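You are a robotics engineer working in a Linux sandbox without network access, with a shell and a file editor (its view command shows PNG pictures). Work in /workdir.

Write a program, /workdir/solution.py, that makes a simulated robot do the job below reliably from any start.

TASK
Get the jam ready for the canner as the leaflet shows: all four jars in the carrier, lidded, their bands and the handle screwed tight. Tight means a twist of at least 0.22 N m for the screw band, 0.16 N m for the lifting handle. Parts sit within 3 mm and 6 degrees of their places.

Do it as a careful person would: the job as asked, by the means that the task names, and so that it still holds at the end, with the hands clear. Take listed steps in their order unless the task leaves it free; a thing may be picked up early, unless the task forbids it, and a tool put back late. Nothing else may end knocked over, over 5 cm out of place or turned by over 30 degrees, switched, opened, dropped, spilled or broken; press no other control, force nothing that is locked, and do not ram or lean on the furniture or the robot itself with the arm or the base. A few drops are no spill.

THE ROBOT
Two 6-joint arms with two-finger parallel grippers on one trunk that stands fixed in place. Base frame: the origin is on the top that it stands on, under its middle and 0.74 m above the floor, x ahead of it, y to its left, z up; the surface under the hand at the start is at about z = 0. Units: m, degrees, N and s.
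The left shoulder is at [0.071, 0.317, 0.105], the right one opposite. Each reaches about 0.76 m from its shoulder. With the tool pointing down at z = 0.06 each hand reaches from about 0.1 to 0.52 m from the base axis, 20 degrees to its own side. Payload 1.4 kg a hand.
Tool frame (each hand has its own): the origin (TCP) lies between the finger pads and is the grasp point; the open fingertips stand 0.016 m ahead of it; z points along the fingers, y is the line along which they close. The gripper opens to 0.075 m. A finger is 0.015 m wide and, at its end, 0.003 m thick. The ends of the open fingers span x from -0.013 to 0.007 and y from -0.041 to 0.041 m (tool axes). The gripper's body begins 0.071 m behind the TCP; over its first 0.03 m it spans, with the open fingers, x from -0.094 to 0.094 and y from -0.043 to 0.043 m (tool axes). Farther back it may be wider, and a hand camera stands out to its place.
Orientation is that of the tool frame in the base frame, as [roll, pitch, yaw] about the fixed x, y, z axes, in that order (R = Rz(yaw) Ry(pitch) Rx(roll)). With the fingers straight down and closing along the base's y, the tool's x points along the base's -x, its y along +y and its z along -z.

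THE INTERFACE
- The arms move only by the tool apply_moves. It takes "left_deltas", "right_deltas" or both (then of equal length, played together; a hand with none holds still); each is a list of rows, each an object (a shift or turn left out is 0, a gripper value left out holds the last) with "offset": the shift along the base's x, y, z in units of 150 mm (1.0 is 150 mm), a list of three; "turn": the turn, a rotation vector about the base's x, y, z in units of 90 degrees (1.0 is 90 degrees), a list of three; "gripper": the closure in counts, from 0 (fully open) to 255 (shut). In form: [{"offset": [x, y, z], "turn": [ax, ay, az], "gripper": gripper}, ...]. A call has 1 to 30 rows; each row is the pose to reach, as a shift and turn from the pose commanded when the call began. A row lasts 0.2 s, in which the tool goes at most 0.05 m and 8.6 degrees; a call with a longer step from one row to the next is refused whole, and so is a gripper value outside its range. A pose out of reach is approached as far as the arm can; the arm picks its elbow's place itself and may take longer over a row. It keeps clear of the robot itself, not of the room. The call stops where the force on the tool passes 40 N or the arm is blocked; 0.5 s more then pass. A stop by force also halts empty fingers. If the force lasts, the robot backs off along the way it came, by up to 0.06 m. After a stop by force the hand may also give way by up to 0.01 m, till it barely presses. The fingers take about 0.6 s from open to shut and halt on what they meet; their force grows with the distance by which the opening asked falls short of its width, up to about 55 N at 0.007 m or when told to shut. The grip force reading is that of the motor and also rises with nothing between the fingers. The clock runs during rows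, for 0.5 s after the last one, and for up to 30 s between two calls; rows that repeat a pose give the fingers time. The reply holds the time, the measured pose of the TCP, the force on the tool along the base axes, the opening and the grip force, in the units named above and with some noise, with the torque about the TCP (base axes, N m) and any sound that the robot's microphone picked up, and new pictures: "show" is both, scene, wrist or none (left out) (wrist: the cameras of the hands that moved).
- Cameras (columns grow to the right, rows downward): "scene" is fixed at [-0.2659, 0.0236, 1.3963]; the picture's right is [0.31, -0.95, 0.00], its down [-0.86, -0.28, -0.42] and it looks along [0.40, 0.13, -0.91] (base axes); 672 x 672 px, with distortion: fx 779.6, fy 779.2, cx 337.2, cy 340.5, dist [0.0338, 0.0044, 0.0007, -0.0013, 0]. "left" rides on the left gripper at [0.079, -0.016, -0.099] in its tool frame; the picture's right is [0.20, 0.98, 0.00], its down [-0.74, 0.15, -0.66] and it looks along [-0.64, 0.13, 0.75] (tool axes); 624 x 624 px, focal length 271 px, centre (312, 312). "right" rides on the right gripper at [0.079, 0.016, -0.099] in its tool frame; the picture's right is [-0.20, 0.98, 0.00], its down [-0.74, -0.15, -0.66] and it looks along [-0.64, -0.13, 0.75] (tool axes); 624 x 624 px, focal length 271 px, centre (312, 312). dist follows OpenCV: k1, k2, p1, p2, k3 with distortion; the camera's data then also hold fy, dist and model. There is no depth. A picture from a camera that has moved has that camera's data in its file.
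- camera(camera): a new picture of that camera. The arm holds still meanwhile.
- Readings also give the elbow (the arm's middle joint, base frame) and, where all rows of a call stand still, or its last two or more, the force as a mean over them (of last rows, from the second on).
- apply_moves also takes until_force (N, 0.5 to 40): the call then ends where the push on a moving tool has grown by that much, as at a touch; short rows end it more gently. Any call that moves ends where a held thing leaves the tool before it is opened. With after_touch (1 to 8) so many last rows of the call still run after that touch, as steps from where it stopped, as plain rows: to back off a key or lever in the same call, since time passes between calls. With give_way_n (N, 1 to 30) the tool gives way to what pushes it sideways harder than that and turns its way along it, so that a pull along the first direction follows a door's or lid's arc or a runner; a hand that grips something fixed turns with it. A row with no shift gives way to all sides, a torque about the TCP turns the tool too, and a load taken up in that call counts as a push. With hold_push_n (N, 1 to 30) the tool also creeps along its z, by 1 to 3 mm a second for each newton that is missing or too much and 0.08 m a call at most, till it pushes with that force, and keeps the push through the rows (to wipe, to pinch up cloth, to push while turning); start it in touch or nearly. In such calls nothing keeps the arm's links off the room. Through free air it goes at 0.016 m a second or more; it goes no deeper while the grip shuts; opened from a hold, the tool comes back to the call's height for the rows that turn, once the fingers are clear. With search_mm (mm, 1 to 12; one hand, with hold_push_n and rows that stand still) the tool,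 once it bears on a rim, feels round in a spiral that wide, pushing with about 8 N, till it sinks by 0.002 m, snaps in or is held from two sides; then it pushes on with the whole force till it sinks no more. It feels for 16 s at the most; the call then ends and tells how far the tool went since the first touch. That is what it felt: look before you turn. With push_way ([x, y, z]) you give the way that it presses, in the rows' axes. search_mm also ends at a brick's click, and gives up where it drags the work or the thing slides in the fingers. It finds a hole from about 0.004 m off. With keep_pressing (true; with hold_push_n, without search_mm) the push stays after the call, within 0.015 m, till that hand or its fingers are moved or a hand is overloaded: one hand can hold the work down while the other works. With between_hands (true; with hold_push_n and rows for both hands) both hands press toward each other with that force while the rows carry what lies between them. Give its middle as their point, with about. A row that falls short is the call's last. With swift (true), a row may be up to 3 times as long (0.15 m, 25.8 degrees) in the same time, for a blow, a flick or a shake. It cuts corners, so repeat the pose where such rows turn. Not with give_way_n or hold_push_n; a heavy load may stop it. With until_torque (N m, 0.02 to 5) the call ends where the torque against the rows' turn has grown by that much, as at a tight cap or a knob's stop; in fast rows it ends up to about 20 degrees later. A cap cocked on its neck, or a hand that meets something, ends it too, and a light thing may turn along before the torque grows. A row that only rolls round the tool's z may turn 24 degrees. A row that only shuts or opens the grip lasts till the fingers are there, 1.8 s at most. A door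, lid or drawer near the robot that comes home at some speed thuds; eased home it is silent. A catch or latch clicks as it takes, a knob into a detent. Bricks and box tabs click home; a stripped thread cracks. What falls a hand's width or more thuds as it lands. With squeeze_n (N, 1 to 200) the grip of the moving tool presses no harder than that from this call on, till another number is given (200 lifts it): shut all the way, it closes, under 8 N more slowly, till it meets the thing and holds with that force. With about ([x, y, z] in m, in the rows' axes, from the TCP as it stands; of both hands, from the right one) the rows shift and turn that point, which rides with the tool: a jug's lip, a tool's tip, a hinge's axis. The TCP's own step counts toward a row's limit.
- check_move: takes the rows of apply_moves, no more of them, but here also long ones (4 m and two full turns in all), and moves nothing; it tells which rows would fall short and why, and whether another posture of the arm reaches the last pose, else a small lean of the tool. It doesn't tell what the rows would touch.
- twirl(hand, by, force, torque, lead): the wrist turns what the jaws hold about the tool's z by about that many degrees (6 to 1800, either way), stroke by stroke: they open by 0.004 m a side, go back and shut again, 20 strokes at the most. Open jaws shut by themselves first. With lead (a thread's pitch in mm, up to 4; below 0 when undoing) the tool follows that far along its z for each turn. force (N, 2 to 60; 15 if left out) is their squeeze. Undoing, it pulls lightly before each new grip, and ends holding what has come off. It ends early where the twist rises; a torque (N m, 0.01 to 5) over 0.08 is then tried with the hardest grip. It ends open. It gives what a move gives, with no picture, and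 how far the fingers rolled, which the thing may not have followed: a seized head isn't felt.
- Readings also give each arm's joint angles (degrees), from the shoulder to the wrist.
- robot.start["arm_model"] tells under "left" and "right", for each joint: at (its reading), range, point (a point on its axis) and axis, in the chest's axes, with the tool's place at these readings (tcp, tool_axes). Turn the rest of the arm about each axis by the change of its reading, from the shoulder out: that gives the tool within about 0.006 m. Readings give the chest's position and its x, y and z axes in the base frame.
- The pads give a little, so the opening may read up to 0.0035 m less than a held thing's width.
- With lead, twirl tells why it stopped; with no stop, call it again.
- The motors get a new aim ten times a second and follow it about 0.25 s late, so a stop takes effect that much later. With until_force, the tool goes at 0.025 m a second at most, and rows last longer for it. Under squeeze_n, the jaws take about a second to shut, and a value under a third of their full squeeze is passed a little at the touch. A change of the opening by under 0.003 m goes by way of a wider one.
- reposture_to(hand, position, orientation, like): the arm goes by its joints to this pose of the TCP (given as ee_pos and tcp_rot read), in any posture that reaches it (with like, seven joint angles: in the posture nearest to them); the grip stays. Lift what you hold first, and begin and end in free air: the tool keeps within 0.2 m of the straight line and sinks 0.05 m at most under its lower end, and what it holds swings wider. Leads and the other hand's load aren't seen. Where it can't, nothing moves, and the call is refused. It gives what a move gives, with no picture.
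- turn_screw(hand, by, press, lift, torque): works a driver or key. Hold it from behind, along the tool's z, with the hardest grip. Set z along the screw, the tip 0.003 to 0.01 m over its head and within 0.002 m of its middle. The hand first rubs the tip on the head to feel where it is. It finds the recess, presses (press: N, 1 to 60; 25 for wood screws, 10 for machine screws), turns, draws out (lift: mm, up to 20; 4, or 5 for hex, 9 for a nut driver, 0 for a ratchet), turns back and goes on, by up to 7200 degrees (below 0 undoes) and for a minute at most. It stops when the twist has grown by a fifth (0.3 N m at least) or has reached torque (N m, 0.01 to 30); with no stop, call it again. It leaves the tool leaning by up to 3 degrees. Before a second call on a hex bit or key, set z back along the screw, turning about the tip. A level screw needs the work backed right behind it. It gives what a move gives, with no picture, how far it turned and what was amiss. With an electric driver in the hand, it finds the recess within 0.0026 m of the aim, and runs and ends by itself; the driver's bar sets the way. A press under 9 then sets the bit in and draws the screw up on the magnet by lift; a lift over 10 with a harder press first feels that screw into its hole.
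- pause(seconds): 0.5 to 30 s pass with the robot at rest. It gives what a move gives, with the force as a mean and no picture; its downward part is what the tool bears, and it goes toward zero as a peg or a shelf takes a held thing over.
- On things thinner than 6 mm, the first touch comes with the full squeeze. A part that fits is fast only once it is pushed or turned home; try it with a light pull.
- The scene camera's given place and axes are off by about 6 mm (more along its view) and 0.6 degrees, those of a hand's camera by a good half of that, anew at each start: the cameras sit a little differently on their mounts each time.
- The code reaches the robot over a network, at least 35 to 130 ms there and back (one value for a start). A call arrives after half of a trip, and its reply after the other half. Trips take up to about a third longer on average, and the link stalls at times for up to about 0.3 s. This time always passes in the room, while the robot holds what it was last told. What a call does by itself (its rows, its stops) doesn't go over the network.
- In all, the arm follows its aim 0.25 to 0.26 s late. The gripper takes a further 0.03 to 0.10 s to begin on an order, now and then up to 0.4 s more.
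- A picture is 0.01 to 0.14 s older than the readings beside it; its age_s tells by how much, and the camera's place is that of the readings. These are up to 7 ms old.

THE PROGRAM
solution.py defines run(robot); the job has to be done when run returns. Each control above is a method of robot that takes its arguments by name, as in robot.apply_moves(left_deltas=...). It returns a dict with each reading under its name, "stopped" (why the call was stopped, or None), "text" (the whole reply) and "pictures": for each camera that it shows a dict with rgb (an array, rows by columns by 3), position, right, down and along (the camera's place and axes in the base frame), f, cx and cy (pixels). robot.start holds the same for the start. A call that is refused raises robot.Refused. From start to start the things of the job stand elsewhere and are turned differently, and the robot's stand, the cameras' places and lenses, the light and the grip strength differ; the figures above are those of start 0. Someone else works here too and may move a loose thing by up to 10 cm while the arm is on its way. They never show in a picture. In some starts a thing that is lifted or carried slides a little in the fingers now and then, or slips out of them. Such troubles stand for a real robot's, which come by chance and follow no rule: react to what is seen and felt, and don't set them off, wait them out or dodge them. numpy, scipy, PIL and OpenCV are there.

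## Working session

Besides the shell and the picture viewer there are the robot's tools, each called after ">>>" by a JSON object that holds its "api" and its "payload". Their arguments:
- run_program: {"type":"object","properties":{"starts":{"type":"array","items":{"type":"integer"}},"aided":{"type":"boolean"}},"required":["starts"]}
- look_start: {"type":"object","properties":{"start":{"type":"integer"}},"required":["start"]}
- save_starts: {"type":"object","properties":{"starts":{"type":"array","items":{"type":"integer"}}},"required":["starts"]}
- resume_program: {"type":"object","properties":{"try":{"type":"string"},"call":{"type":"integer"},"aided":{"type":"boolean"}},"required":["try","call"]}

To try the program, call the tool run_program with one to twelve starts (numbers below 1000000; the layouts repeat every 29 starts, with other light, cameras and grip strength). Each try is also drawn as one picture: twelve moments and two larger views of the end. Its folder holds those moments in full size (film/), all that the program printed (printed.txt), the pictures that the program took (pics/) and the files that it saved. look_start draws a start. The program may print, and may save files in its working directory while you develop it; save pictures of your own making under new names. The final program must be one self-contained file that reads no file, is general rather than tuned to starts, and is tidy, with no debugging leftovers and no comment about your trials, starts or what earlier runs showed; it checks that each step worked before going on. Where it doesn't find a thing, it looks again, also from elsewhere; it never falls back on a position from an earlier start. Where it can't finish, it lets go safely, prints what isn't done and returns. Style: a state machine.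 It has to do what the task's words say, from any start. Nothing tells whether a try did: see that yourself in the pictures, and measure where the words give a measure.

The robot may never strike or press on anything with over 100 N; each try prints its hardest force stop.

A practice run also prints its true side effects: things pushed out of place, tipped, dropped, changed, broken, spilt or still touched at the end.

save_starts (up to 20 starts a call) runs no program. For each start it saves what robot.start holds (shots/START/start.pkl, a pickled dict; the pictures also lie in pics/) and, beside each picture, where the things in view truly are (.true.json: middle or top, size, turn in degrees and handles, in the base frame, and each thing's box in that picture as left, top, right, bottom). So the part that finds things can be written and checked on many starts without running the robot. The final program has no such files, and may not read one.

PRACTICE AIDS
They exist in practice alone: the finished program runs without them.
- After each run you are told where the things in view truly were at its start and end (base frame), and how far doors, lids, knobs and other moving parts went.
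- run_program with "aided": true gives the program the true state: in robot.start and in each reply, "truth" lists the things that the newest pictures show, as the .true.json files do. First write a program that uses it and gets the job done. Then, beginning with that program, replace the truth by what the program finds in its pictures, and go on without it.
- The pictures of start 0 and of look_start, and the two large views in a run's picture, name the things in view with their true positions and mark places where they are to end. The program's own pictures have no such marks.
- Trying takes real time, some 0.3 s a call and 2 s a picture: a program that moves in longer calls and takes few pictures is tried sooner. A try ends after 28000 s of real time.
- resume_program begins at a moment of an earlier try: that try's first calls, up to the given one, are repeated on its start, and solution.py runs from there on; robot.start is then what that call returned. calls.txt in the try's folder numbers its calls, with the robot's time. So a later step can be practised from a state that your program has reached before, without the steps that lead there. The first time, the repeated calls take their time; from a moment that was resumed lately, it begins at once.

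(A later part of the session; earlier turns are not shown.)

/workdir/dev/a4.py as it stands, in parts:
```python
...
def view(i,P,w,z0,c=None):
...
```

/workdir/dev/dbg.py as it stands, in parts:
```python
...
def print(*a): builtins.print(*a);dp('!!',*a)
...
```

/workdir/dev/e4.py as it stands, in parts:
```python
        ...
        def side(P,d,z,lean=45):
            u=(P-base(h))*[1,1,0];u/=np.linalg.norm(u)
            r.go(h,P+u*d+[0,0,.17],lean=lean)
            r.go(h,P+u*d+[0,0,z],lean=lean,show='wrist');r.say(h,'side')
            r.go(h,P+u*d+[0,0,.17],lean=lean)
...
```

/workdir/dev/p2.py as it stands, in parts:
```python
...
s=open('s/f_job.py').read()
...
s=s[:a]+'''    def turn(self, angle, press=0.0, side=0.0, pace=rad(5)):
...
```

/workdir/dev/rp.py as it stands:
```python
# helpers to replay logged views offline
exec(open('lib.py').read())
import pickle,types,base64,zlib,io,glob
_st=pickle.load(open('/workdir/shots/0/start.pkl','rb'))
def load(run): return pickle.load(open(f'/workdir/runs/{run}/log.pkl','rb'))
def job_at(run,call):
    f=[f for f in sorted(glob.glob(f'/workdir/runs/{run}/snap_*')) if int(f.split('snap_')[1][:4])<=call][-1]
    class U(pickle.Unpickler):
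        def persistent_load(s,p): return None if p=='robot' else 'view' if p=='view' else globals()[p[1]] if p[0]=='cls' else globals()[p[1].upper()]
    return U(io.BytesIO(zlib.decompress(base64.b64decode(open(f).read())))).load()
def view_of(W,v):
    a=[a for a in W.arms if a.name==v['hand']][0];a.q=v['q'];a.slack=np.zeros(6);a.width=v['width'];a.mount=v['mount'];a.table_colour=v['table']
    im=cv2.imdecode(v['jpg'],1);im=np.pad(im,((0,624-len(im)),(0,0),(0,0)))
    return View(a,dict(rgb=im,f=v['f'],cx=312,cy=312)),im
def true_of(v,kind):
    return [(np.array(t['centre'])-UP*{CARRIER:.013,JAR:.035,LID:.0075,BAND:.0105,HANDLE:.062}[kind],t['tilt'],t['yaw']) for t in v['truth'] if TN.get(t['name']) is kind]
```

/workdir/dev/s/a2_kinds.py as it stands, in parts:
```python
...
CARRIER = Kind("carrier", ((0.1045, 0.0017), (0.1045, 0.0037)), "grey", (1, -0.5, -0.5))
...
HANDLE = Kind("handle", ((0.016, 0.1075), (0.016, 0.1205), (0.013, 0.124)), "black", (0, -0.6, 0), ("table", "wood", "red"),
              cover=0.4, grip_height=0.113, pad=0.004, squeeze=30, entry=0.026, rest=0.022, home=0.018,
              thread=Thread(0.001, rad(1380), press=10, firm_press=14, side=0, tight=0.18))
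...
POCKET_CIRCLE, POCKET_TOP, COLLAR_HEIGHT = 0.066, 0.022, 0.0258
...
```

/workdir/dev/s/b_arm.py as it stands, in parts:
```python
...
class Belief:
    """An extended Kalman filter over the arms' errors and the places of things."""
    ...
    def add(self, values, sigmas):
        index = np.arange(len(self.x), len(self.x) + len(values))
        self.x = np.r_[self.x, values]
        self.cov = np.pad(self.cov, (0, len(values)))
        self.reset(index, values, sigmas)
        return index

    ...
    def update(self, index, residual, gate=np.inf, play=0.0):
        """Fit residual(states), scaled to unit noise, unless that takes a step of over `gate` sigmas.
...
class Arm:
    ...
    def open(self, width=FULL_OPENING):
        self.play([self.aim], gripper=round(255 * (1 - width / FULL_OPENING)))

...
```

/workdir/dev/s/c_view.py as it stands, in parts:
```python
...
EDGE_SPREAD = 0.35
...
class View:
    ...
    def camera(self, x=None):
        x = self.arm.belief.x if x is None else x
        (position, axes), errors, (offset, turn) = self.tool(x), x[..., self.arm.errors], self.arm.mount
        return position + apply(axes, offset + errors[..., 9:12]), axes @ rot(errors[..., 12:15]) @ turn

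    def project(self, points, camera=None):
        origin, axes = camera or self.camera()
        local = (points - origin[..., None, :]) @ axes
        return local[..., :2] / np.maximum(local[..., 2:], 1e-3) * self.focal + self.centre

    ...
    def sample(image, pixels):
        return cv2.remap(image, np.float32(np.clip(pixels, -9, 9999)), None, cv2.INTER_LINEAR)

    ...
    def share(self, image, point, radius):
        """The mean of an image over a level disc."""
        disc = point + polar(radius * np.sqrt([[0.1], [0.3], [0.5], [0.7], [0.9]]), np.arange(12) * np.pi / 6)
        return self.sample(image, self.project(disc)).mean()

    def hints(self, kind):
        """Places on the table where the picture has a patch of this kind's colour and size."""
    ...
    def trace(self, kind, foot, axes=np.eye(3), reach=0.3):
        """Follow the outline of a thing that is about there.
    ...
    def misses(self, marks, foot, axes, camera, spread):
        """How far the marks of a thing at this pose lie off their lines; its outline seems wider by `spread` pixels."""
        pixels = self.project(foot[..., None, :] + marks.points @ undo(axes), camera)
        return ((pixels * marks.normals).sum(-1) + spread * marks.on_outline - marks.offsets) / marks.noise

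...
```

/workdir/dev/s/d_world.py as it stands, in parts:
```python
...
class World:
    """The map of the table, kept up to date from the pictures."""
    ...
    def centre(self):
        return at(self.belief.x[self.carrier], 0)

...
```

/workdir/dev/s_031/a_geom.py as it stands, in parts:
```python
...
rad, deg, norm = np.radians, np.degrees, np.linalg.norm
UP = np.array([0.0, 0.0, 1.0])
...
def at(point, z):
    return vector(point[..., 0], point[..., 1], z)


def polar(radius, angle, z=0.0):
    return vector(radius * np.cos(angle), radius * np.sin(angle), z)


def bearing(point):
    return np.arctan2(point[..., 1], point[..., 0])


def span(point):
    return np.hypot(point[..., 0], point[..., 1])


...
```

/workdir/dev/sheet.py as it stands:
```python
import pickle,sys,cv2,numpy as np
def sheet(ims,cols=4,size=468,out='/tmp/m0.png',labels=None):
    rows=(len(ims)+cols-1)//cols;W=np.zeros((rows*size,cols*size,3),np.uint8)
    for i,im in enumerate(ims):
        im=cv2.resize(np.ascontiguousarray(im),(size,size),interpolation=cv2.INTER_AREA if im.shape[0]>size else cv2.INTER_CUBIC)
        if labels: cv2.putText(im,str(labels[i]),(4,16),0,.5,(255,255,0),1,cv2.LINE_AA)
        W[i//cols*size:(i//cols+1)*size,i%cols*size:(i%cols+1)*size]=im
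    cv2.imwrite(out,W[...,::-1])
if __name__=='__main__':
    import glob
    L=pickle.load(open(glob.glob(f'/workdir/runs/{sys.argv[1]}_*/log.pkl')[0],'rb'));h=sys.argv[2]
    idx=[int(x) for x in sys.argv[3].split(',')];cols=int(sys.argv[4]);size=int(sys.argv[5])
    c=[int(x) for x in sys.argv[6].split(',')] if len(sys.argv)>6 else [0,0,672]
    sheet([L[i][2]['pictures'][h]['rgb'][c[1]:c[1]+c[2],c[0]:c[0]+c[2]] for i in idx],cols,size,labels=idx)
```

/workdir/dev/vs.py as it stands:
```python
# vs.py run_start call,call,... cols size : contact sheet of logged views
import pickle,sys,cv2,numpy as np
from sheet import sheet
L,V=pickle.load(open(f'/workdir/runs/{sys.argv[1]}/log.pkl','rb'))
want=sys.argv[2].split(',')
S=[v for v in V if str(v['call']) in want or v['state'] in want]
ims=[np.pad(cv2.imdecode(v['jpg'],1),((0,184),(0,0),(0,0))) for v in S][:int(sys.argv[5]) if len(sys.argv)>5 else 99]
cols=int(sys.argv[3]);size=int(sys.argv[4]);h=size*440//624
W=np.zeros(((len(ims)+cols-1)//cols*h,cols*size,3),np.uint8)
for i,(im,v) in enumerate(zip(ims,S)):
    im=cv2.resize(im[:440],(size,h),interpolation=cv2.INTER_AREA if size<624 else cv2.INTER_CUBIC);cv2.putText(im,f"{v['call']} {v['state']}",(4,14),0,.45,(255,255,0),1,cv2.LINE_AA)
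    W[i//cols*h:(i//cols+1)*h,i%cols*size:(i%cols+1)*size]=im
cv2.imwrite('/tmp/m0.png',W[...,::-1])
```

```bash
cd /workdir/dev && cat > p_hd.py <<'P'
import inspect
_fp=World.find_parts
def collar2(self, foot, axes):
        middle, facing = foot + axes[:, 2] * COLLAR_HEIGHT, bearing(axes.T @ (self.camera()[0] - foot))
        shifts = np.array(list(product(np.arange(-16, 16.1, 0.5), repeat=2)))
        def steps(*sides):
            first, second = (self.sample(self.rgb[..., 0], self.project(middle + side.reshape(-1, 3) @ axes.T) + shifts[:, None]) for side in sides)
            return np.tanh(4 * np.log((first + 0.01) / (second + 0.01)))
        arc, flanks = facing + rad(np.arange(-60, 61, 15)), facing + rad([[-90], [90]])
        rims = np.minimum(steps(polar(0.0063, arc, 0), polar(0.007, arc, -0.0025)).mean(1), steps(polar(0.0047, arc, 0.0013), polar(0.0035, arc, 0.0035)).mean(1))
        radii, heights = np.repeat([0.007, 0.004], 6), np.r_[np.linspace(-0.014, -0.002, 6), np.linspace(0.008, 0.028, 6)]
        fl=abs(steps(polar(radii - 0.0006, flanks, heights), polar(radii + 0.0006, flanks, heights))).mean(1)
        i=(rims+2*fl).argmax();return rims[i],fl[i],norm(shifts[i])
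def fp(s,view,kind):
    if kind is HANDLE:
        fr=inspect.currentframe()
        while fr.f_code.co_name!='replay': fr=fr.f_back
        L=fr.f_locals;o=L.setdefault('_x',None);v=L['v'];T=true_of(v,HANDLE);rec=[]
        for foot in view.hints(kind):
            if not(norm(foot - view.camera()[0]) < 0.6 and span(foot - s.centre()) > CARRIER.radius and min(span(foot), *(span(foot - arm.base) for arm in s.arms)) > 0.07): continue
            t=view.trace(kind,foot)
            if not t: continue
            f=Belief();ix=f.add(np.r_[foot[:2],0],[.03,.03,EDGE_SPREAD]);cam=view.camera()
            f.update(ix,lambda x:view.misses(t[0],at(x,0),np.eye(3),cam,x[:,2:]));p=at(f.x,0)
            rms=np.sqrt((view.misses(t[0],p,np.eye(3),cam,0)**2).mean())*.7
            rec.append(dict(run=L['run'],call=L['call'],true=bool(T and span(T[0][0]-p)<.03),n=len(t[0].points),share=t[1],rms=rms,spread=f.x[2],col=collar2(view,p,np.eye(3)),d=norm(p-cam[0]),p=p,
                table=view.share(view.colours['table'],p,.025),black=view.share(view.colours['black'],p+UP*.12,.013),px=view.project(p[None]+UP*.12)[0]))
        HD.extend(rec)
    return _fp(s,view,kind)
HD=[];World.find_parts=fp
_rp=replay if 'replay' in globals() else None
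def CHECK(view,kind,foot):
    return dict(shows=True,crooked=False,measure=None)
_up0=World.map_table
def mt(s,view):
    _up0(s,view)
    fr=inspect.currentframe()
    while fr.f_code.co_name!='replay': fr=fr.f_back
    pickle.dump(HD,open(f'/tmp/hd_{os.getpid()}.pkl','wb'))
World.map_table=mt
P
rm -f /tmp/hd_*; time MAXCALL=130 python rb.py hd $(cat runs.txt),031_start12 p_hd.py >/dev/null; python - <<'P'
import pickle,glob,numpy as np
np.set_printoptions(precision=2,suppress=True,linewidth=200)
H=sum((pickle.load(open(f,'rb')) for f in glob.glob('/tmp/hd_*.pkl')),[])
print(len(H),sum(h['true'] for h in H))
for tr in (True,False):
  print('====',tr)
  for h in sorted([h for h in H if h['true']==tr and (h['n']>=28 or tr)],key=lambda h:-h['n'])[:110]:
    if tr and h['share']>.8 and np.random.rand()<.6: continue
    print(h['run'][4:],h['call'],'n',h['n'],'sh %.2f rms %.1f sp %.1f d %.2f tab %.2f blk %.2f'%(h['share'],h['rms'],h['spread'],h['d'],h['table'],h['black']),np.array(h['col']))
P
```

```text
1333 101
==== True
start15 47 n 48 sh 0.96 rms 0.5 sp -0.4 d 0.40 tab 0.94 blk 0.86 [0.88 0.3  0.5 ]
start16 33 n 48 sh 0.85 rms 0.5 sp -0.3 d 0.46 tab 1.00 blk 0.81 [0.96 0.34 0.5 ]
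start20 33 n 48 sh 1.00 rms 0.4 sp -0.3 d 0.32 tab 0.96 blk 0.83 [0.98 0.65 0.5 ]
start24 35 n 48 sh 1.00 rms 0.9 sp -0.7 d 0.53 tab 1.00 blk 1.00 [0.8  0.39 1.  ]
start1 92 n 48 sh 1.00 rms 0.4 sp -0.4 d 0.29 tab 0.93 blk 1.00 [0.92 0.71 0.71]
start9 30 n 48 sh 0.42 rms 0.4 sp -0.3 d 0.36 tab 0.97 blk 1.00 [0.87 0.55 0.  ]
start9 123 n 48 sh 1.00 rms 0.5 sp -0.4 d 0.26 tab 0.93 blk 0.98 [0.83 0.77 1.58]
start12 38 n 48 sh 0.48 rms 0.4 sp -0.2 d 0.47 tab 0.96 blk 0.84 [0.96 0.42 0.71]
start12 62 n 48 sh 0.48 rms 0.4 sp -0.2 d 0.47 tab 0.95 blk 0.85 [0.99 0.48 0.5 ]
start12 86 n 48 sh 0.46 rms 0.3 sp -0.1 d 0.47 tab 0.96 blk 0.83 [0.95 0.42 0.5 ]
start12 110 n 48 sh 0.48 rms 0.3 sp -0.2 d 0.47 tab 0.97 blk 0.84 [0.97 0.46 0.  ]
start17 32 n 48 sh 1.00 rms 0.4 sp -0.3 d 0.35 tab 0.17 blk 0.95 [0.99 0.72 1.12]
start18 45 n 48 sh 0.06 rms 0.5 sp -0.2 d 0.43 tab 0.99 blk 0.86 [0.8 0.3 0.5]
start0 80 n 48 sh 1.00 rms 0.5 sp -0.4 d 0.25 tab 0.80 blk 0.99 [0.98 0.8  1.41]
start2 33 n 48 sh 0.04 rms 0.5 sp -0.2 d 0.53 tab 0.94 blk 0.99 [0.91 0.32 0.  ]
start6 95 n 48 sh 1.00 rms 0.3 sp -0.2 d 0.27 tab 0.91 blk 0.94 [0.89 0.67 0.71]
start15 46 n 47 sh 0.00 rms 0.7 sp -0.5 d 0.47 tab 0.96 blk 0.91 [0.83 0.17 0.71]
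start22 68 n 47 sh 0.98 rms 0.5 sp -0.3 d 0.27 tab 0.93 blk 0.95 [0.84 0.71 2.24]
start14 46 n 47 sh 0.98 rms 0.3 sp -0.1 d 0.27 tab 0.96 blk 1.00 [0.83 0.47 0.5 ]
start23 54 n 47 sh 0.52 rms 0.4 sp -0.2 d 0.37 tab 0.97 blk 0.98 [0.94 0.43 0.5 ]
start15 49 n 46 sh 0.00 rms 0.5 sp -0.3 d 0.39 tab 0.97 blk 0.82 [0.96 0.42 0.  ]
start1 33 n 46 sh 0.96 rms 0.4 sp -0.3 d 0.26 tab 0.96 blk 0.97 [0.9  0.61 0.71]
start0 43 n 46 sh 0.96 rms 0.4 sp -0.2 d 0.31 tab 0.95 blk 0.88 [0.97 0.65 0.5 ]
start24 45 n 45 sh 0.94 rms 0.4 sp -0.2 d 0.27 tab 0.95 blk 1.00 [0.93 0.69 0.5 ]
start24 126 n 45 sh 0.94 rms 0.4 sp -0.3 d 0.29 tab 0.91 blk 0.95 [0.77 0.39 1.8 ]
start0 66 n 43 sh 0.77 rms 0.4 sp -0.2 d 0.27 tab 0.92 blk 0.94 [0.97 0.6  0.71]
start3 35 n 42 sh 0.85 rms 0.6 sp -0.5 d 0.28 tab 0.65 blk 1.00 [0.33 0.26 2.69]
start18 72 n 42 sh 0.00 rms 0.6 sp -0.4 d 0.55 tab 1.00 blk 0.77 [0.98 0.33 0.  ]
start20 99 n 41 sh 0.56 rms 0.9 sp -0.6 d 0.22 tab 0.93 blk 0.75 [0.99 0.74 0.5 ]
start2 32 n 41 sh 0.79 rms 0.4 sp -0.3 d 0.43 tab 0.96 blk 0.92 [0.99 0.57 0.71]
start16 40 n 40 sh 0.60 rms 0.4 sp -0.1 d 0.34 tab 0.95 blk 1.00 [0.96 0.32 0.71]
start16 104 n 40 sh 0.83 rms 0.8 sp -0.7 d 0.33 tab 0.93 blk 1.00 [0.98 0.49 1.12]
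start23 106 n 40 sh 0.27 rms 1.2 sp -1.0 d 0.32 tab 0.87 blk 0.81 [0.98 0.7  1.58]
start17 38 n 39 sh 0.77 rms 0.5 sp -0.1 d 0.34 tab 0.03 blk 0.90 [0.58 0.43 0.5 ]
start36 77 n 38 sh 0.65 rms 0.4 sp 0.1 d 0.32 tab 0.94 blk 1.00 [0.97 0.52 0.71]
start36 88 n 38 sh 0.79 rms 1.1 sp -1.0 d 0.30 tab 0.94 blk 1.00 [1.   0.72 1.58]
start23 55 n 38 sh 0.27 rms 1.2 sp -1.0 d 0.32 tab 0.97 blk 1.00 [0.97 0.53 2.  ]
start36 78 n 37 sh 0.21 rms 1.0 sp -0.8 d 0.27 tab 0.37 blk 0.99 [0.99 0.62 1.  ]
start0 44 n 37 sh 0.75 rms 0.4 sp -0.2 d 0.29 tab 0.98 blk 1.00 [0.96 0.44 0.5 ]
start23 24 n 36 sh 0.69 rms 0.3 sp -0.0 d 0.46 tab 0.96 blk 0.85 [0.91 0.46 0.5 ]
start0 81 n 36 sh 0.73 rms 0.7 sp -0.4 d 0.19 tab 0.93 blk 0.92 [0.95 0.82 0.71]
start9 39 n 35 sh 0.71 rms 0.5 sp -0.4 d 0.34 tab 0.05 blk 0.92 [ 0.   0.4 19.6]
start17 34 n 34 sh 0.71 rms 0.5 sp -0.1 d 0.38 tab 0.00 blk 0.85 [ 0.16  0.2  12.09]
start23 31 n 34 sh 0.69 rms 1.0 sp -0.8 d 0.39 tab 0.97 blk 0.95 [0.91 0.46 1.41]
start6 33 n 32 sh 0.67 rms 0.3 sp -0.2 d 0.29 tab 0.93 blk 0.75 [0.96 0.66 0.71]
start10 38 n 31 sh 0.65 rms 1.8 sp 1.4 d 0.43 tab 0.91 blk 0.87 [0.93 0.51 3.35]
start9 46 n 30 sh 0.52 rms 1.1 sp -1.0 d 0.41 tab 1.00 blk 0.81 [0.99 0.54 0.5 ]
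start9 48 n 30 sh 0.56 rms 0.5 sp -0.3 d 0.48 tab 0.95 blk 0.79 [0.98 0.52 0.  ]
start9 38 n 29 sh 0.54 rms 0.5 sp 0.1 d 0.38 tab 0.89 blk 0.72 [0.71 0.28 0.71]
start10 40 n 28 sh 0.54 rms 1.4 sp -1.2 d 0.33 tab 0.95 blk 0.86 [0.98 0.51 1.12]
start9 45 n 26 sh 0.52 rms 0.3 sp 0.2 d 0.39 tab 0.99 blk 0.59 [0.89 0.42 0.5 ]
start34 35 n 26 sh 0.50 rms 0.9 sp -0.8 d 0.29 tab 0.94 blk 0.35 [0.99 0.6  0.5 ]
start1 124 n 25 sh 0.23 rms 1.0 sp 0.8 d 0.41 tab 0.98 blk 0.58 [0.37 0.6  2.  ]
start3 43 n 25 sh 0.25 rms 0.8 sp -0.7 d 0.30 tab 0.91 blk 0.25 [0.92 0.75 0.5 ]
start17 35 n 25 sh 0.52 rms 0.2 sp 0.0 d 0.34 tab 0.00 blk 0.81 [ 0.    0.   22.63]
start23 106 n 25 sh 0.00 rms 3.5 sp -3.0 d 0.35 tab 0.96 blk 0.66 [0.99 0.65 9.49]
start0 67 n 25 sh 0.50 rms 0.4 sp -0.0 d 0.21 tab 0.94 blk 0.75 [1.   0.63 1.58]
start22 38 n 24 sh 0.27 rms 0.4 sp 0.1 d 0.33 tab 0.95 blk 0.41 [0.96 0.32 1.58]
start34 71 n 24 sh 0.42 rms 0.4 sp -0.1 d 0.32 tab 0.95 blk 0.30 [0.92 0.46 1.8 ]
start22 109 n 23 sh 0.46 rms 1.6 sp -1.3 d 0.28 tab 1.00 blk 0.61 [0.99 0.62 2.5 ]
start9 53 n 23 sh 0.42 rms 2.2 sp -1.7 d 0.21 tab 0.92 blk 0.69 [1.   0.72 3.64]
start18 99 n 23 sh 0.31 rms 0.4 sp -0.3 d 0.32 tab 0.97 blk 0.58 [0.95 0.66 2.5 ]
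start9 104 n 22 sh 0.29 rms 3.0 sp -2.5 d 0.33 tab 1.00 blk 0.54 [0.98 0.64 2.5 ]
start34 34 n 22 sh 0.46 rms 0.3 sp -0.2 d 0.29 tab 0.91 blk 0.48 [0.96 0.39 1.  ]
start0 114 n 22 sh 0.35 rms 0.6 sp -0.2 d 0.42 tab 0.99 blk 0.56 [1.   0.73 1.12]
start9 99 n 21 sh 0.31 rms 0.7 sp -0.5 d 0.31 tab 0.52 blk 0.43 [0.94 0.39 3.64]
start17 74 n 21 sh 0.17 rms 0.6 sp 0.4 d 0.30 tab 0.00 blk 0.50 [-0.03  0.33 17.67]
start23 32 n 21 sh 0.42 rms 0.9 sp -0.3 d 0.35 tab 0.31 blk 0.92 [0.33 0.53 0.5 ]
start16 61 n 20 sh 0.35 rms 0.2 sp 0.1 d 0.25 tab 0.25 blk 0.72 [0.   0.49 1.8 ]
start23 34 n 20 sh 0.42 rms 0.2 sp -0.0 d 0.37 tab 0.93 blk 0.21 [0.96 0.58 0.5 ]
start16 27 n 19 sh 0.08 rms 0.4 sp -0.1 d 0.32 tab 0.96 blk 0.55 [0.95 0.61 1.41]
start36 38 n 19 sh 0.40 rms 0.7 sp -0.5 d 0.26 tab 0.94 blk 0.54 [0.97 0.84 2.5 ]
start10 114 n 18 sh 0.38 rms 2.4 sp -1.5 d 0.22 tab 0.94 blk 0.52 [0.96 0.66 5.02]
start36 78 n 16 sh 0.00 rms 4.7 sp -3.7 d 0.29 tab 0.74 blk 0.33 [ 1.    0.54 12.75]
start10 34 n 16 sh 0.27 rms 0.8 sp -0.6 d 0.31 tab 0.96 blk 0.41 [0.93 0.51 0.5 ]
start16 79 n 15 sh 0.15 rms 0.4 sp 0.1 d 0.33 tab 0.97 blk 0.00 [0.97 0.31 7.16]
start9 105 n 15 sh 0.00 rms 0.4 sp -0.0 d 0.30 tab 0.86 blk 0.52 [ 0.97  0.66 10.55]
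start1 93 n 14 sh 0.15 rms 7.0 sp -5.4 d 0.22 tab 0.98 blk 0.97 [0.42 0.56 9.92]
start23 55 n 14 sh 0.06 rms 0.5 sp -0.0 d 0.35 tab 0.93 blk 0.08 [ 0.96  0.52 10.61]
start14 35 n 13 sh 0.23 rms 2.7 sp -1.8 d 0.58 tab 1.00 blk 0.32 [0.99 0.63 3.04]
start23 39 n 13 sh 0.04 rms 0.3 sp -0.1 d 0.25 tab 0.18 blk 0.59 [ 0.    0.43 10.4 ]
start23 108 n 13 sh 0.27 rms 1.2 sp -0.6 d 0.47 tab 0.46 blk 0.22 [0.98 0.6  3.  ]
start10 77 n 13 sh 0.25 rms 3.1 sp -1.9 d 0.22 tab 0.96 blk 0.40 [0.96 0.6  7.16]
start36 39 n 10 sh 0.19 rms 2.7 sp -1.6 d 0.20 tab 0.97 blk 0.65 [ 0.98  0.65 16.19]
==== False
start2 23 n 46 sh 0.15 rms 1.7 sp -1.5 d 0.59 tab 0.00 blk 0.47 [0.28 0.32 7.83]
start20 32 n 45 sh 0.00 rms 1.6 sp 1.4 d 0.59 tab 0.00 blk 0.56 [ 0.15  0.27 15.52]
start17 24 n 44 sh 0.00 rms 3.4 sp -3.0 d 0.41 tab 0.57 blk 0.14 [ 0.    0.29 13.54]
start34 38 n 43 sh 0.00 rms 2.2 sp -1.7 d 0.31 tab 0.05 blk 0.46 [0.3 0.4 8.6]
start18 34 n 42 sh 0.12 rms 1.4 sp -1.1 d 0.57 tab 0.00 blk 0.48 [0.24 0.31 8.32]
start34 24 n 41 sh 0.04 rms 1.6 sp -1.4 d 0.58 tab 0.00 blk 0.48 [0.26 0.21 6.52]
start3 23 n 40 sh 0.12 rms 1.8 sp -1.5 d 0.58 tab 0.00 blk 0.53 [0.25 0.33 8.73]
start0 50 n 40 sh 0.00 rms 2.5 sp 2.3 d 0.52 tab 0.00 blk 0.72 [0.52 0.16 7.  ]
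start6 22 n 40 sh 0.10 rms 1.8 sp -1.6 d 0.55 tab 0.00 blk 0.43 [0.21 0.31 7.91]
start20 32 n 39 sh 0.00 rms 1.8 sp 1.5 d 0.63 tab 0.00 blk 0.74 [ 0.42  0.16 15.79]
start20 32 n 39 sh 0.00 rms 1.5 sp 1.3 d 0.57 tab 0.00 blk 0.30 [ 0.69  0.5  15.98]
start18 43 n 39 sh 0.00 rms 1.6 sp 1.3 d 0.57 tab 0.00 blk 0.45 [ 0.67  0.48 11.85]
start2 22 n 39 sh 0.23 rms 2.2 sp -1.9 d 0.40 tab 0.59 blk 0.51 [ 0.23  0.36 10.31]
start10 24 n 38 sh 0.00 rms 1.6 sp -1.3 d 0.57 tab 0.00 blk 0.46 [0.23 0.26 7.63]
start20 23 n 37 sh 0.08 rms 1.6 sp -1.4 d 0.59 tab 0.00 blk 0.55 [ 0.47  0.23 11.  ]
start22 32 n 37 sh 0.00 rms 1.7 sp -1.4 d 0.47 tab 0.99 blk 0.09 [ 0.01  0.26 13.9 ]
start22 32 n 37 sh 0.00 rms 3.0 sp -2.6 d 0.47 tab 0.95 blk 0.14 [ 0.02  0.25 13.89]
start1 23 n 37 sh 0.00 rms 1.4 sp -1.2 d 0.45 tab 0.87 blk 0.07 [ 0.09  0.27 20.52]
start3 32 n 37 sh 0.00 rms 4.4 sp -3.9 d 0.42 tab 1.00 blk 0.17 [ 0.06  0.07 14.15]
start9 40 n 37 sh 0.00 rms 2.3 sp -2.0 d 0.43 tab 0.61 blk 0.14 [0.05 0.24 7.38]
start23 24 n 37 sh 0.00 rms 1.6 sp -1.4 d 0.43 tab 0.81 blk 0.14 [0.73 0.37 9.62]
start23 25 n 37 sh 0.00 rms 2.0 sp -1.7 d 0.48 tab 0.84 blk 0.08 [ 0.28  0.29 13.2 ]
start34 33 n 37 sh 0.00 rms 1.8 sp 1.5 d 0.59 tab 0.00 blk 0.14 [ 0.72  0.51 12.26]
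start20 32 n 36 sh 0.00 rms 2.4 sp 2.0 d 0.56 tab 0.00 blk 0.15 [ 0.7   0.49 15.57]
start20 83 n 36 sh 0.17 rms 3.9 sp -3.5 d 0.40 tab 0.00 blk 0.57 [0.12 0.41 9.55]
start24 35 n 36 sh 0.00 rms 1.2 sp -1.0 d 0.50 tab 1.00 blk 0.08 [ 0.05  0.2  16.62]
start36 24 n 36 sh 0.10 rms 1.5 sp -1.3 d 0.55 tab 0.00 blk 0.60 [ 0.11  0.46 19.42]
start18 42 n 36 sh 0.00 rms 1.2 sp 0.4 d 0.49 tab 0.14 blk 0.34 [ 0.24  0.42 12.5 ]
start23 24 n 36 sh 0.00 rms 1.1 sp -0.9 d 0.49 tab 0.56 blk 0.06 [ 0.77  0.18 14.71]
start23 24 n 36 sh 0.00 rms 1.1 sp -0.9 d 0.49 tab 0.75 blk 0.08 [ 0.63  0.18 19.14]
start34 32 n 36 sh 0.00 rms 2.5 sp -2.2 d 0.48 tab 0.87 blk 0.20 [ 0.05  0.28 16.51]
start34 87 n 36 sh 0.00 rms 1.6 sp -1.4 d 0.59 tab 0.00 blk 0.74 [ 0.66  0.26 13.42]
start0 41 n 36 sh 0.00 rms 1.9 sp -1.6 d 0.47 tab 0.93 blk 0.09 [ 0.01  0.35 16.81]
start10 32 n 36 sh 0.02 rms 1.0 sp 0.2 d 0.49 tab 0.13 blk 0.37 [ 0.2   0.39 11.4 ]
start20 22 n 35 sh 0.00 rms 3.1 sp -2.8 d 0.35 tab 0.38 blk 0.45 [ 0.02  0.26 22.28]
start20 31 n 35 sh 0.00 rms 1.2 sp -1.0 d 0.47 tab 0.72 blk 0.08 [ 0.7   0.2  17.73]
start3 24 n 35 sh 0.00 rms 2.0 sp -1.7 d 0.42 tab 1.00 blk 0.13 [-0.01  0.08 15.89]
start3 32 n 35 sh 0.00 rms 3.7 sp -3.3 d 0.42 tab 1.00 blk 0.17 [0.08 0.04 7.83]
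start3 40 n 35 sh 0.00 rms 4.1 sp -3.7 d 0.43 tab 0.42 blk 0.20 [ 0.49  0.3  16.1 ]
start9 31 n 35 sh 0.00 rms 1.7 sp -1.2 d 0.59 tab 0.00 blk 0.47 [ 0.39  0.23 16.76]
start12 83 n 35 sh 0.00 rms 1.2 sp -0.7 d 0.46 tab 0.00 blk 0.58 [0.21 0.37 4.61]
start12 90 n 35 sh 0.06 rms 2.3 sp -1.9 d 0.48 tab 0.00 blk 0.47 [ 0.5   0.19 14.32]
start12 130 n 35 sh 0.00 rms 2.1 sp -1.8 d 0.49 tab 0.98 blk 0.08 [ 0.26  0.19 16.38]
start14 51 n 35 sh 0.00 rms 3.0 sp -2.6 d 0.36 tab 0.98 blk 0.10 [-0.03  0.26 21.92]
start17 115 n 35 sh 0.10 rms 1.8 sp -1.5 d 0.46 tab 0.02 blk 0.60 [0.22 0.35 9.92]
start6 32 n 35 sh 0.00 rms 1.9 sp -1.7 d 0.52 tab 1.00 blk 0.08 [ 0.21  0.19 10.61]
start10 33 n 35 sh 0.00 rms 1.3 sp 1.1 d 0.61 tab 0.00 blk 0.45 [ 0.55  0.46 11.18]
start15 34 n 34 sh 0.29 rms 1.2 sp -1.0 d 0.46 tab 1.00 blk 0.46 [ 0.36  0.1  20.3 ]
start16 108 n 34 sh 0.31 rms 3.1 sp -2.7 d 0.33 tab 0.70 blk 0.43 [-0.08  0.24 22.63]
start20 25 n 34 sh 0.00 rms 1.8 sp -1.6 d 0.53 tab 1.00 blk 0.08 [ 0.15  0.18 17.68]
start20 31 n 34 sh 0.00 rms 1.8 sp -1.5 d 0.46 tab 0.88 blk 0.12 [ 0.01  0.3  10.98]
start20 32 n 34 sh 0.00 rms 1.3 sp 1.0 d 0.53 tab 0.00 blk 0.55 [ 0.52  0.35 15.21]
start22 97 n 34 sh 0.00 rms 1.1 sp -0.8 d 0.49 tab 0.17 blk 0.56 [0.73 0.21 4.47]
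start24 69 n 34 sh 0.04 rms 4.1 sp -3.6 d 0.54 tab 0.00 blk 0.58 [ 0.31  0.19 15.98]
start24 124 n 34 sh 0.04 rms 3.4 sp -3.0 d 0.41 tab 0.53 blk 0.52 [ 0.36  0.19 10.61]
start1 24 n 34 sh 0.00 rms 2.6 sp -2.2 d 0.44 tab 0.59 blk 0.09 [ 0.17  0.28 15.81]
start14 51 n 34 sh 0.00 rms 3.4 sp -3.0 d 0.36 tab 0.98 blk 0.10 [ 0.01  0.27 19.42]
start17 23 n 34 sh 0.00 rms 1.3 sp -0.8 d 0.47 tab 0.00 blk 0.63 [0.24 0.43 4.03]
start23 33 n 34 sh 0.17 rms 3.1 sp -2.7 d 0.50 tab 0.00 blk 0.60 [ 0.29  0.45 18.82]
start34 33 n 34 sh 0.00 rms 2.9 sp -2.6 d 0.43 tab 0.96 blk 0.18 [-0.01  0.15 15.51]
start2 24 n 34 sh 0.04 rms 2.2 sp -1.9 d 0.43 tab 1.00 blk 0.09 [-0.02  0.12 18.61]
start6 31 n 34 sh 0.00 rms 2.8 sp 2.4 d 0.57 tab 0.00 blk 0.18 [ 0.7   0.52 12.09]
start20 98 n 33 sh 0.10 rms 2.6 sp -2.2 d 0.47 tab 0.03 blk 0.62 [ 0.6   0.18 14.5 ]
start22 23 n 33 sh 0.65 rms 1.2 sp -0.9 d 0.58 tab 0.94 blk 0.22 [ 0.51  0.13 20.  ]
start1 24 n 33 sh 0.00 rms 1.6 sp -1.4 d 0.43 tab 0.48 blk 0.06 [-0.03  0.26 12.1 ]
start1 33 n 33 sh 0.00 rms 2.8 sp -2.4 d 0.53 tab 0.80 blk 0.52 [-0.06  0.43  7.28]
start3 31 n 33 sh 0.00 rms 0.6 sp -0.1 d 0.58 tab 0.43 blk 0.57 [ 0.27  0.31 14.23]
start3 32 n 33 sh 0.04 rms 1.8 sp -1.5 d 0.50 tab 0.00 blk 0.61 [0.19 0.36 5.7 ]
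start9 46 n 33 sh 0.31 rms 1.1 sp -0.9 d 0.46 tab 0.98 blk 1.00 [ 0.07  0.36 19.6 ]
start12 59 n 33 sh 0.02 rms 1.2 sp -0.7 d 0.46 tab 0.00 blk 0.58 [0.2  0.39 4.3 ]
start12 107 n 33 sh 0.02 rms 1.3 sp -0.7 d 0.47 tab 0.00 blk 0.56 [0.24 0.38 4.61]
start23 25 n 33 sh 0.00 rms 3.9 sp -3.4 d 0.47 tab 0.87 blk 0.15 [ 0.26  0.22 15.53]
start2 31 n 33 sh 0.00 rms 1.3 sp -1.2 d 0.48 tab 0.96 blk 0.10 [ 0.37  0.22 15.95]
start2 32 n 33 sh 0.00 rms 2.8 sp -2.5 d 0.59 tab 0.00 blk 0.54 [0.51 0.33 5.52]
start15 34 n 32 sh 0.38 rms 0.8 sp -0.1 d 0.44 tab 1.00 blk 0.72 [-0.01  0.09 16.01]
start20 81 n 32 sh 0.00 rms 1.1 sp -0.8 d 0.37 tab 0.74 blk 0.65 [0.48 0.26 6.02]
start18 71 n 32 sh 0.06 rms 4.3 sp -3.8 d 0.44 tab 0.04 blk 0.56 [ 0.17  0.36 14.87]
start23 24 n 32 sh 0.00 rms 3.7 sp -3.2 d 0.57 tab 0.00 blk 0.29 [ 0.1   0.48 10.51]
start23 32 n 32 sh 0.12 rms 1.6 sp -1.2 d 0.52 tab 0.00 blk 0.64 [0.61 0.28 9.18]
start34 31 n 32 sh 0.02 rms 2.4 sp -2.1 d 0.52 tab 1.00 blk 0.06 [ 0.56  0.26 11.54]
start34 38 n 32 sh 0.33 rms 2.1 sp -1.7 d 0.35 tab 0.00 blk 0.59 [0.92 0.2  1.58]
start0 40 n 32 sh 0.00 rms 3.4 sp -3.0 d 0.51 tab 0.71 blk 0.16 [ 0.31  0.16 15.01]
start2 32 n 32 sh 0.02 rms 2.5 sp -2.2 d 0.56 tab 0.00 blk 0.20 [ 0.42  0.38 11.5 ]
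start6 29 n 32 sh 0.00 rms 0.9 sp -0.2 d 0.53 tab 0.60 blk 0.55 [0.59 0.24 4.3 ]
start16 25 n 31 sh 0.00 rms 1.0 sp 0.7 d 0.51 tab 0.00 blk 0.31 [ 0.58  0.34 16.92]
start16 106 n 31 sh 0.31 rms 2.4 sp -2.1 d 0.30 tab 1.00 blk 1.00 [ 0.08  0.03 15.24]
start20 31 n 31 sh 0.52 rms 4.4 sp -3.9 d 0.57 tab 1.00 blk 0.38 [ 0.01  0.1  20.93]
start1 31 n 31 sh 0.00 rms 1.1 sp -0.8 d 0.49 tab 0.00 blk 0.66 [ 0.27  0.39 17.27]
start1 56 n 31 sh 0.17 rms 4.2 sp -3.7 d 0.42 tab 0.00 blk 0.60 [ 0.15  0.36 12.54]
start1 112 n 31 sh 0.04 rms 2.7 sp -2.3 d 0.49 tab 0.85 blk 0.21 [0.23 0.17 6.71]
start12 35 n 31 sh 0.00 rms 1.2 sp -0.5 d 0.46 tab 0.00 blk 0.55 [0.22 0.39 4.61]
start12 43 n 31 sh 0.00 rms 2.4 sp -2.1 d 0.45 tab 1.00 blk 0.05 [ 0.23  0.18 14.56]
start12 57 n 31 sh 0.00 rms 2.0 sp -1.7 d 0.52 tab 1.00 blk 0.05 [ 0.24  0.12 20.55]
start12 81 n 31 sh 0.00 rms 2.0 sp -1.7 d 0.52 tab 1.00 blk 0.05 [ 0.24  0.13 20.93]
start17 23 n 31 sh 0.00 rms 0.8 sp -0.5 d 0.45 tab 0.77 blk 0.10 [ 0.01  0.28 12.09]
start23 39 n 31 sh 0.15 rms 3.6 sp -3.1 d 0.38 tab 0.00 blk 0.60 [ 0.04  0.42 16.03]
start34 54 n 31 sh 0.00 rms 3.4 sp 3.0 d 0.51 tab 0.00 blk 0.30 [0.45 0.14 7.16]
start0 42 n 31 sh 0.00 rms 0.8 sp -0.1 d 0.44 tab 0.00 blk 0.58 [ 0.32  0.39 15.21]
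start0 43 n 31 sh 0.04 rms 1.1 sp -1.0 d 0.49 tab 0.94 blk 0.13 [0.33 0.21 6.18]
start2 24 n 31 sh 0.00 rms 1.8 sp -1.5 d 0.45 tab 1.00 blk 0.22 [-0.01  0.15 12.3 ]
start10 33 n 31 sh 0.02 rms 1.6 sp -1.3 d 0.42 tab 1.00 blk 0.07 [ 0.    0.07 18.74]
start16 32 n 30 sh 0.00 rms 2.5 sp -2.1 d 0.41 tab 1.00 blk 0.09 [0.16 0.16 8.14]
start36 33 n 30 sh 0.19 rms 3.5 sp -3.0 d 0.48 tab 0.00 blk 0.61 [ 0.26  0.46 18.74]
start1 39 n 30 sh 0.00 rms 3.3 sp -2.8 d 0.31 tab 0.77 blk 0.65 [ 0.52  0.24 11.1 ]
start3 24 n 30 sh 0.00 rms 4.2 sp -3.7 d 0.47 tab 0.63 blk 0.12 [ 0.31  0.17 12.85]
start3 24 n 30 sh 0.00 rms 1.9 sp -1.6 d 0.44 tab 1.00 blk 0.20 [-0.05  0.15 21.22]
start14 79 n 30 sh 0.00 rms 1.5 sp -1.2 d 0.49 tab 0.00 blk 0.72 [ 0.47  0.28 17.68]
start17 24 n 30 sh 0.00 rms 2.2 sp -1.9 d 0.37 tab 1.00 blk 0.07 [-0.    0.04 16.38]
start18 95 n 30 sh 0.02 rms 2.0 sp -1.7 d 0.47 tab 0.11 blk 0.61 [0.5  0.26 7.11]
start23 25 n 30 sh 0.00 rms 2.3 sp -2.0 d 0.56 tab 0.00 blk 0.35 [0.21 0.42 9.01]
real	1m58.924s
user	3m27.743s
sys	0m2.940s
```

```bash
cd /workdir && awk -F'[][ ]' '{print}' runs/031_start18/out.txt | sed -n '/^\[15[0-9] /,/^\[19[0-9] /p' | cut -c1-260 | head -50; cd dev; python vs.py 031_start18 163,164,166,167,168,169,170,171,172,173,174,175,176,177,178,179,180,181,182 4 400
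```

```text
[150 438s] lift w 0.0434 grip [-0.4 -0.1 12. ] tilt [ 0.3 -0.7] sd [0.8 0.2 1.1] held True abs [-1.  -1.   1.5] truetilt 1
[152 445s] carry w 0.0434 grip [-0.4 -0.2 12.1] tilt [ 0.4 -1. ] sd [0.7 0.2 1. ] held True REL [ 0.5  0.3 -1.5] dots True car True truetilt 1
     settle [-0.2 -0.2 -1.1] -> [-0.2 -0.2 -1.1] [-0.1  0.  -0.2] 0
[155 449s] place off [-1.  -0.  -2.4] F [0.5 0.7 5.6] -> release
[157 451s] release 
[158 454s] check share 1.0 measured (array([-0.9, -0.3, -2. ]), 1.2) true (array([-2.,  0.,  0.]), 0) 
[158 454s] choose === lid left lean 29 from [ 130.5 -193.8] r499 roll -40 to 1 [324.5 225.6] r275 roll -50 stroke None 0.0 cost -0.7
[164 475s] approach seen-true [-5.1 -9.  -0.5]
     settle [ 2.6  6.6 -0.3] -> [1.2 1.4 0.6] [-0.7 -0.   1.6] 2
     settle [ 0.3  2.6 -0.4] -> [0.1 0.1 0.4] [-0.2  0.1  1. ] 1
[169 485s] grasp 
[170 487s] lift w 0.0434 grip [-1.3  0.7 12.4] tilt [0.5 1.7] sd [0.9 0.2 1.3] held True abs [-6.3 -9.3  0.7] truetilt 1
[172 497s] carry w 0.0434 grip [-1.3  0.7 12.4] tilt [0.5 1.7] sd [2.9 0.2 5.2] held False REL [  6.3  -9.3 -10. ] dots False car True truetilt 3
     settle [-0.3 -0.1 -1.5] -> [-0.3 -0.1 -1.5] [-0.   0.1  0.3] 0
[175 501s] place off [-5.5  1.9 -4.5] F [0.1 1.  4.6] -> release
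[177 504s] release 
[182 520s] check share 0.74 measured None true (array([-12.,  11.,   6.]), 0) 
[182 520s] choose === lid right lean 15 from [ 345.9 -212.1] r299 roll -50 to None [280.  -4.] r369 roll -50 stroke None 0.0 cost -0.3
[188 541s] approach seen-true [-1.  -1.5 -0.5]
     settle [ 2.6 -0.  -2.3] -> [-0.2  1.  -2.2] [0.3 0.7 0.1] 1
     settle [-1.3  0.3 -1.3] -> [-0.7  0.3 -1.3] [ 0.2  0.7 -1.3] 1
[192 549s] grasp 
```

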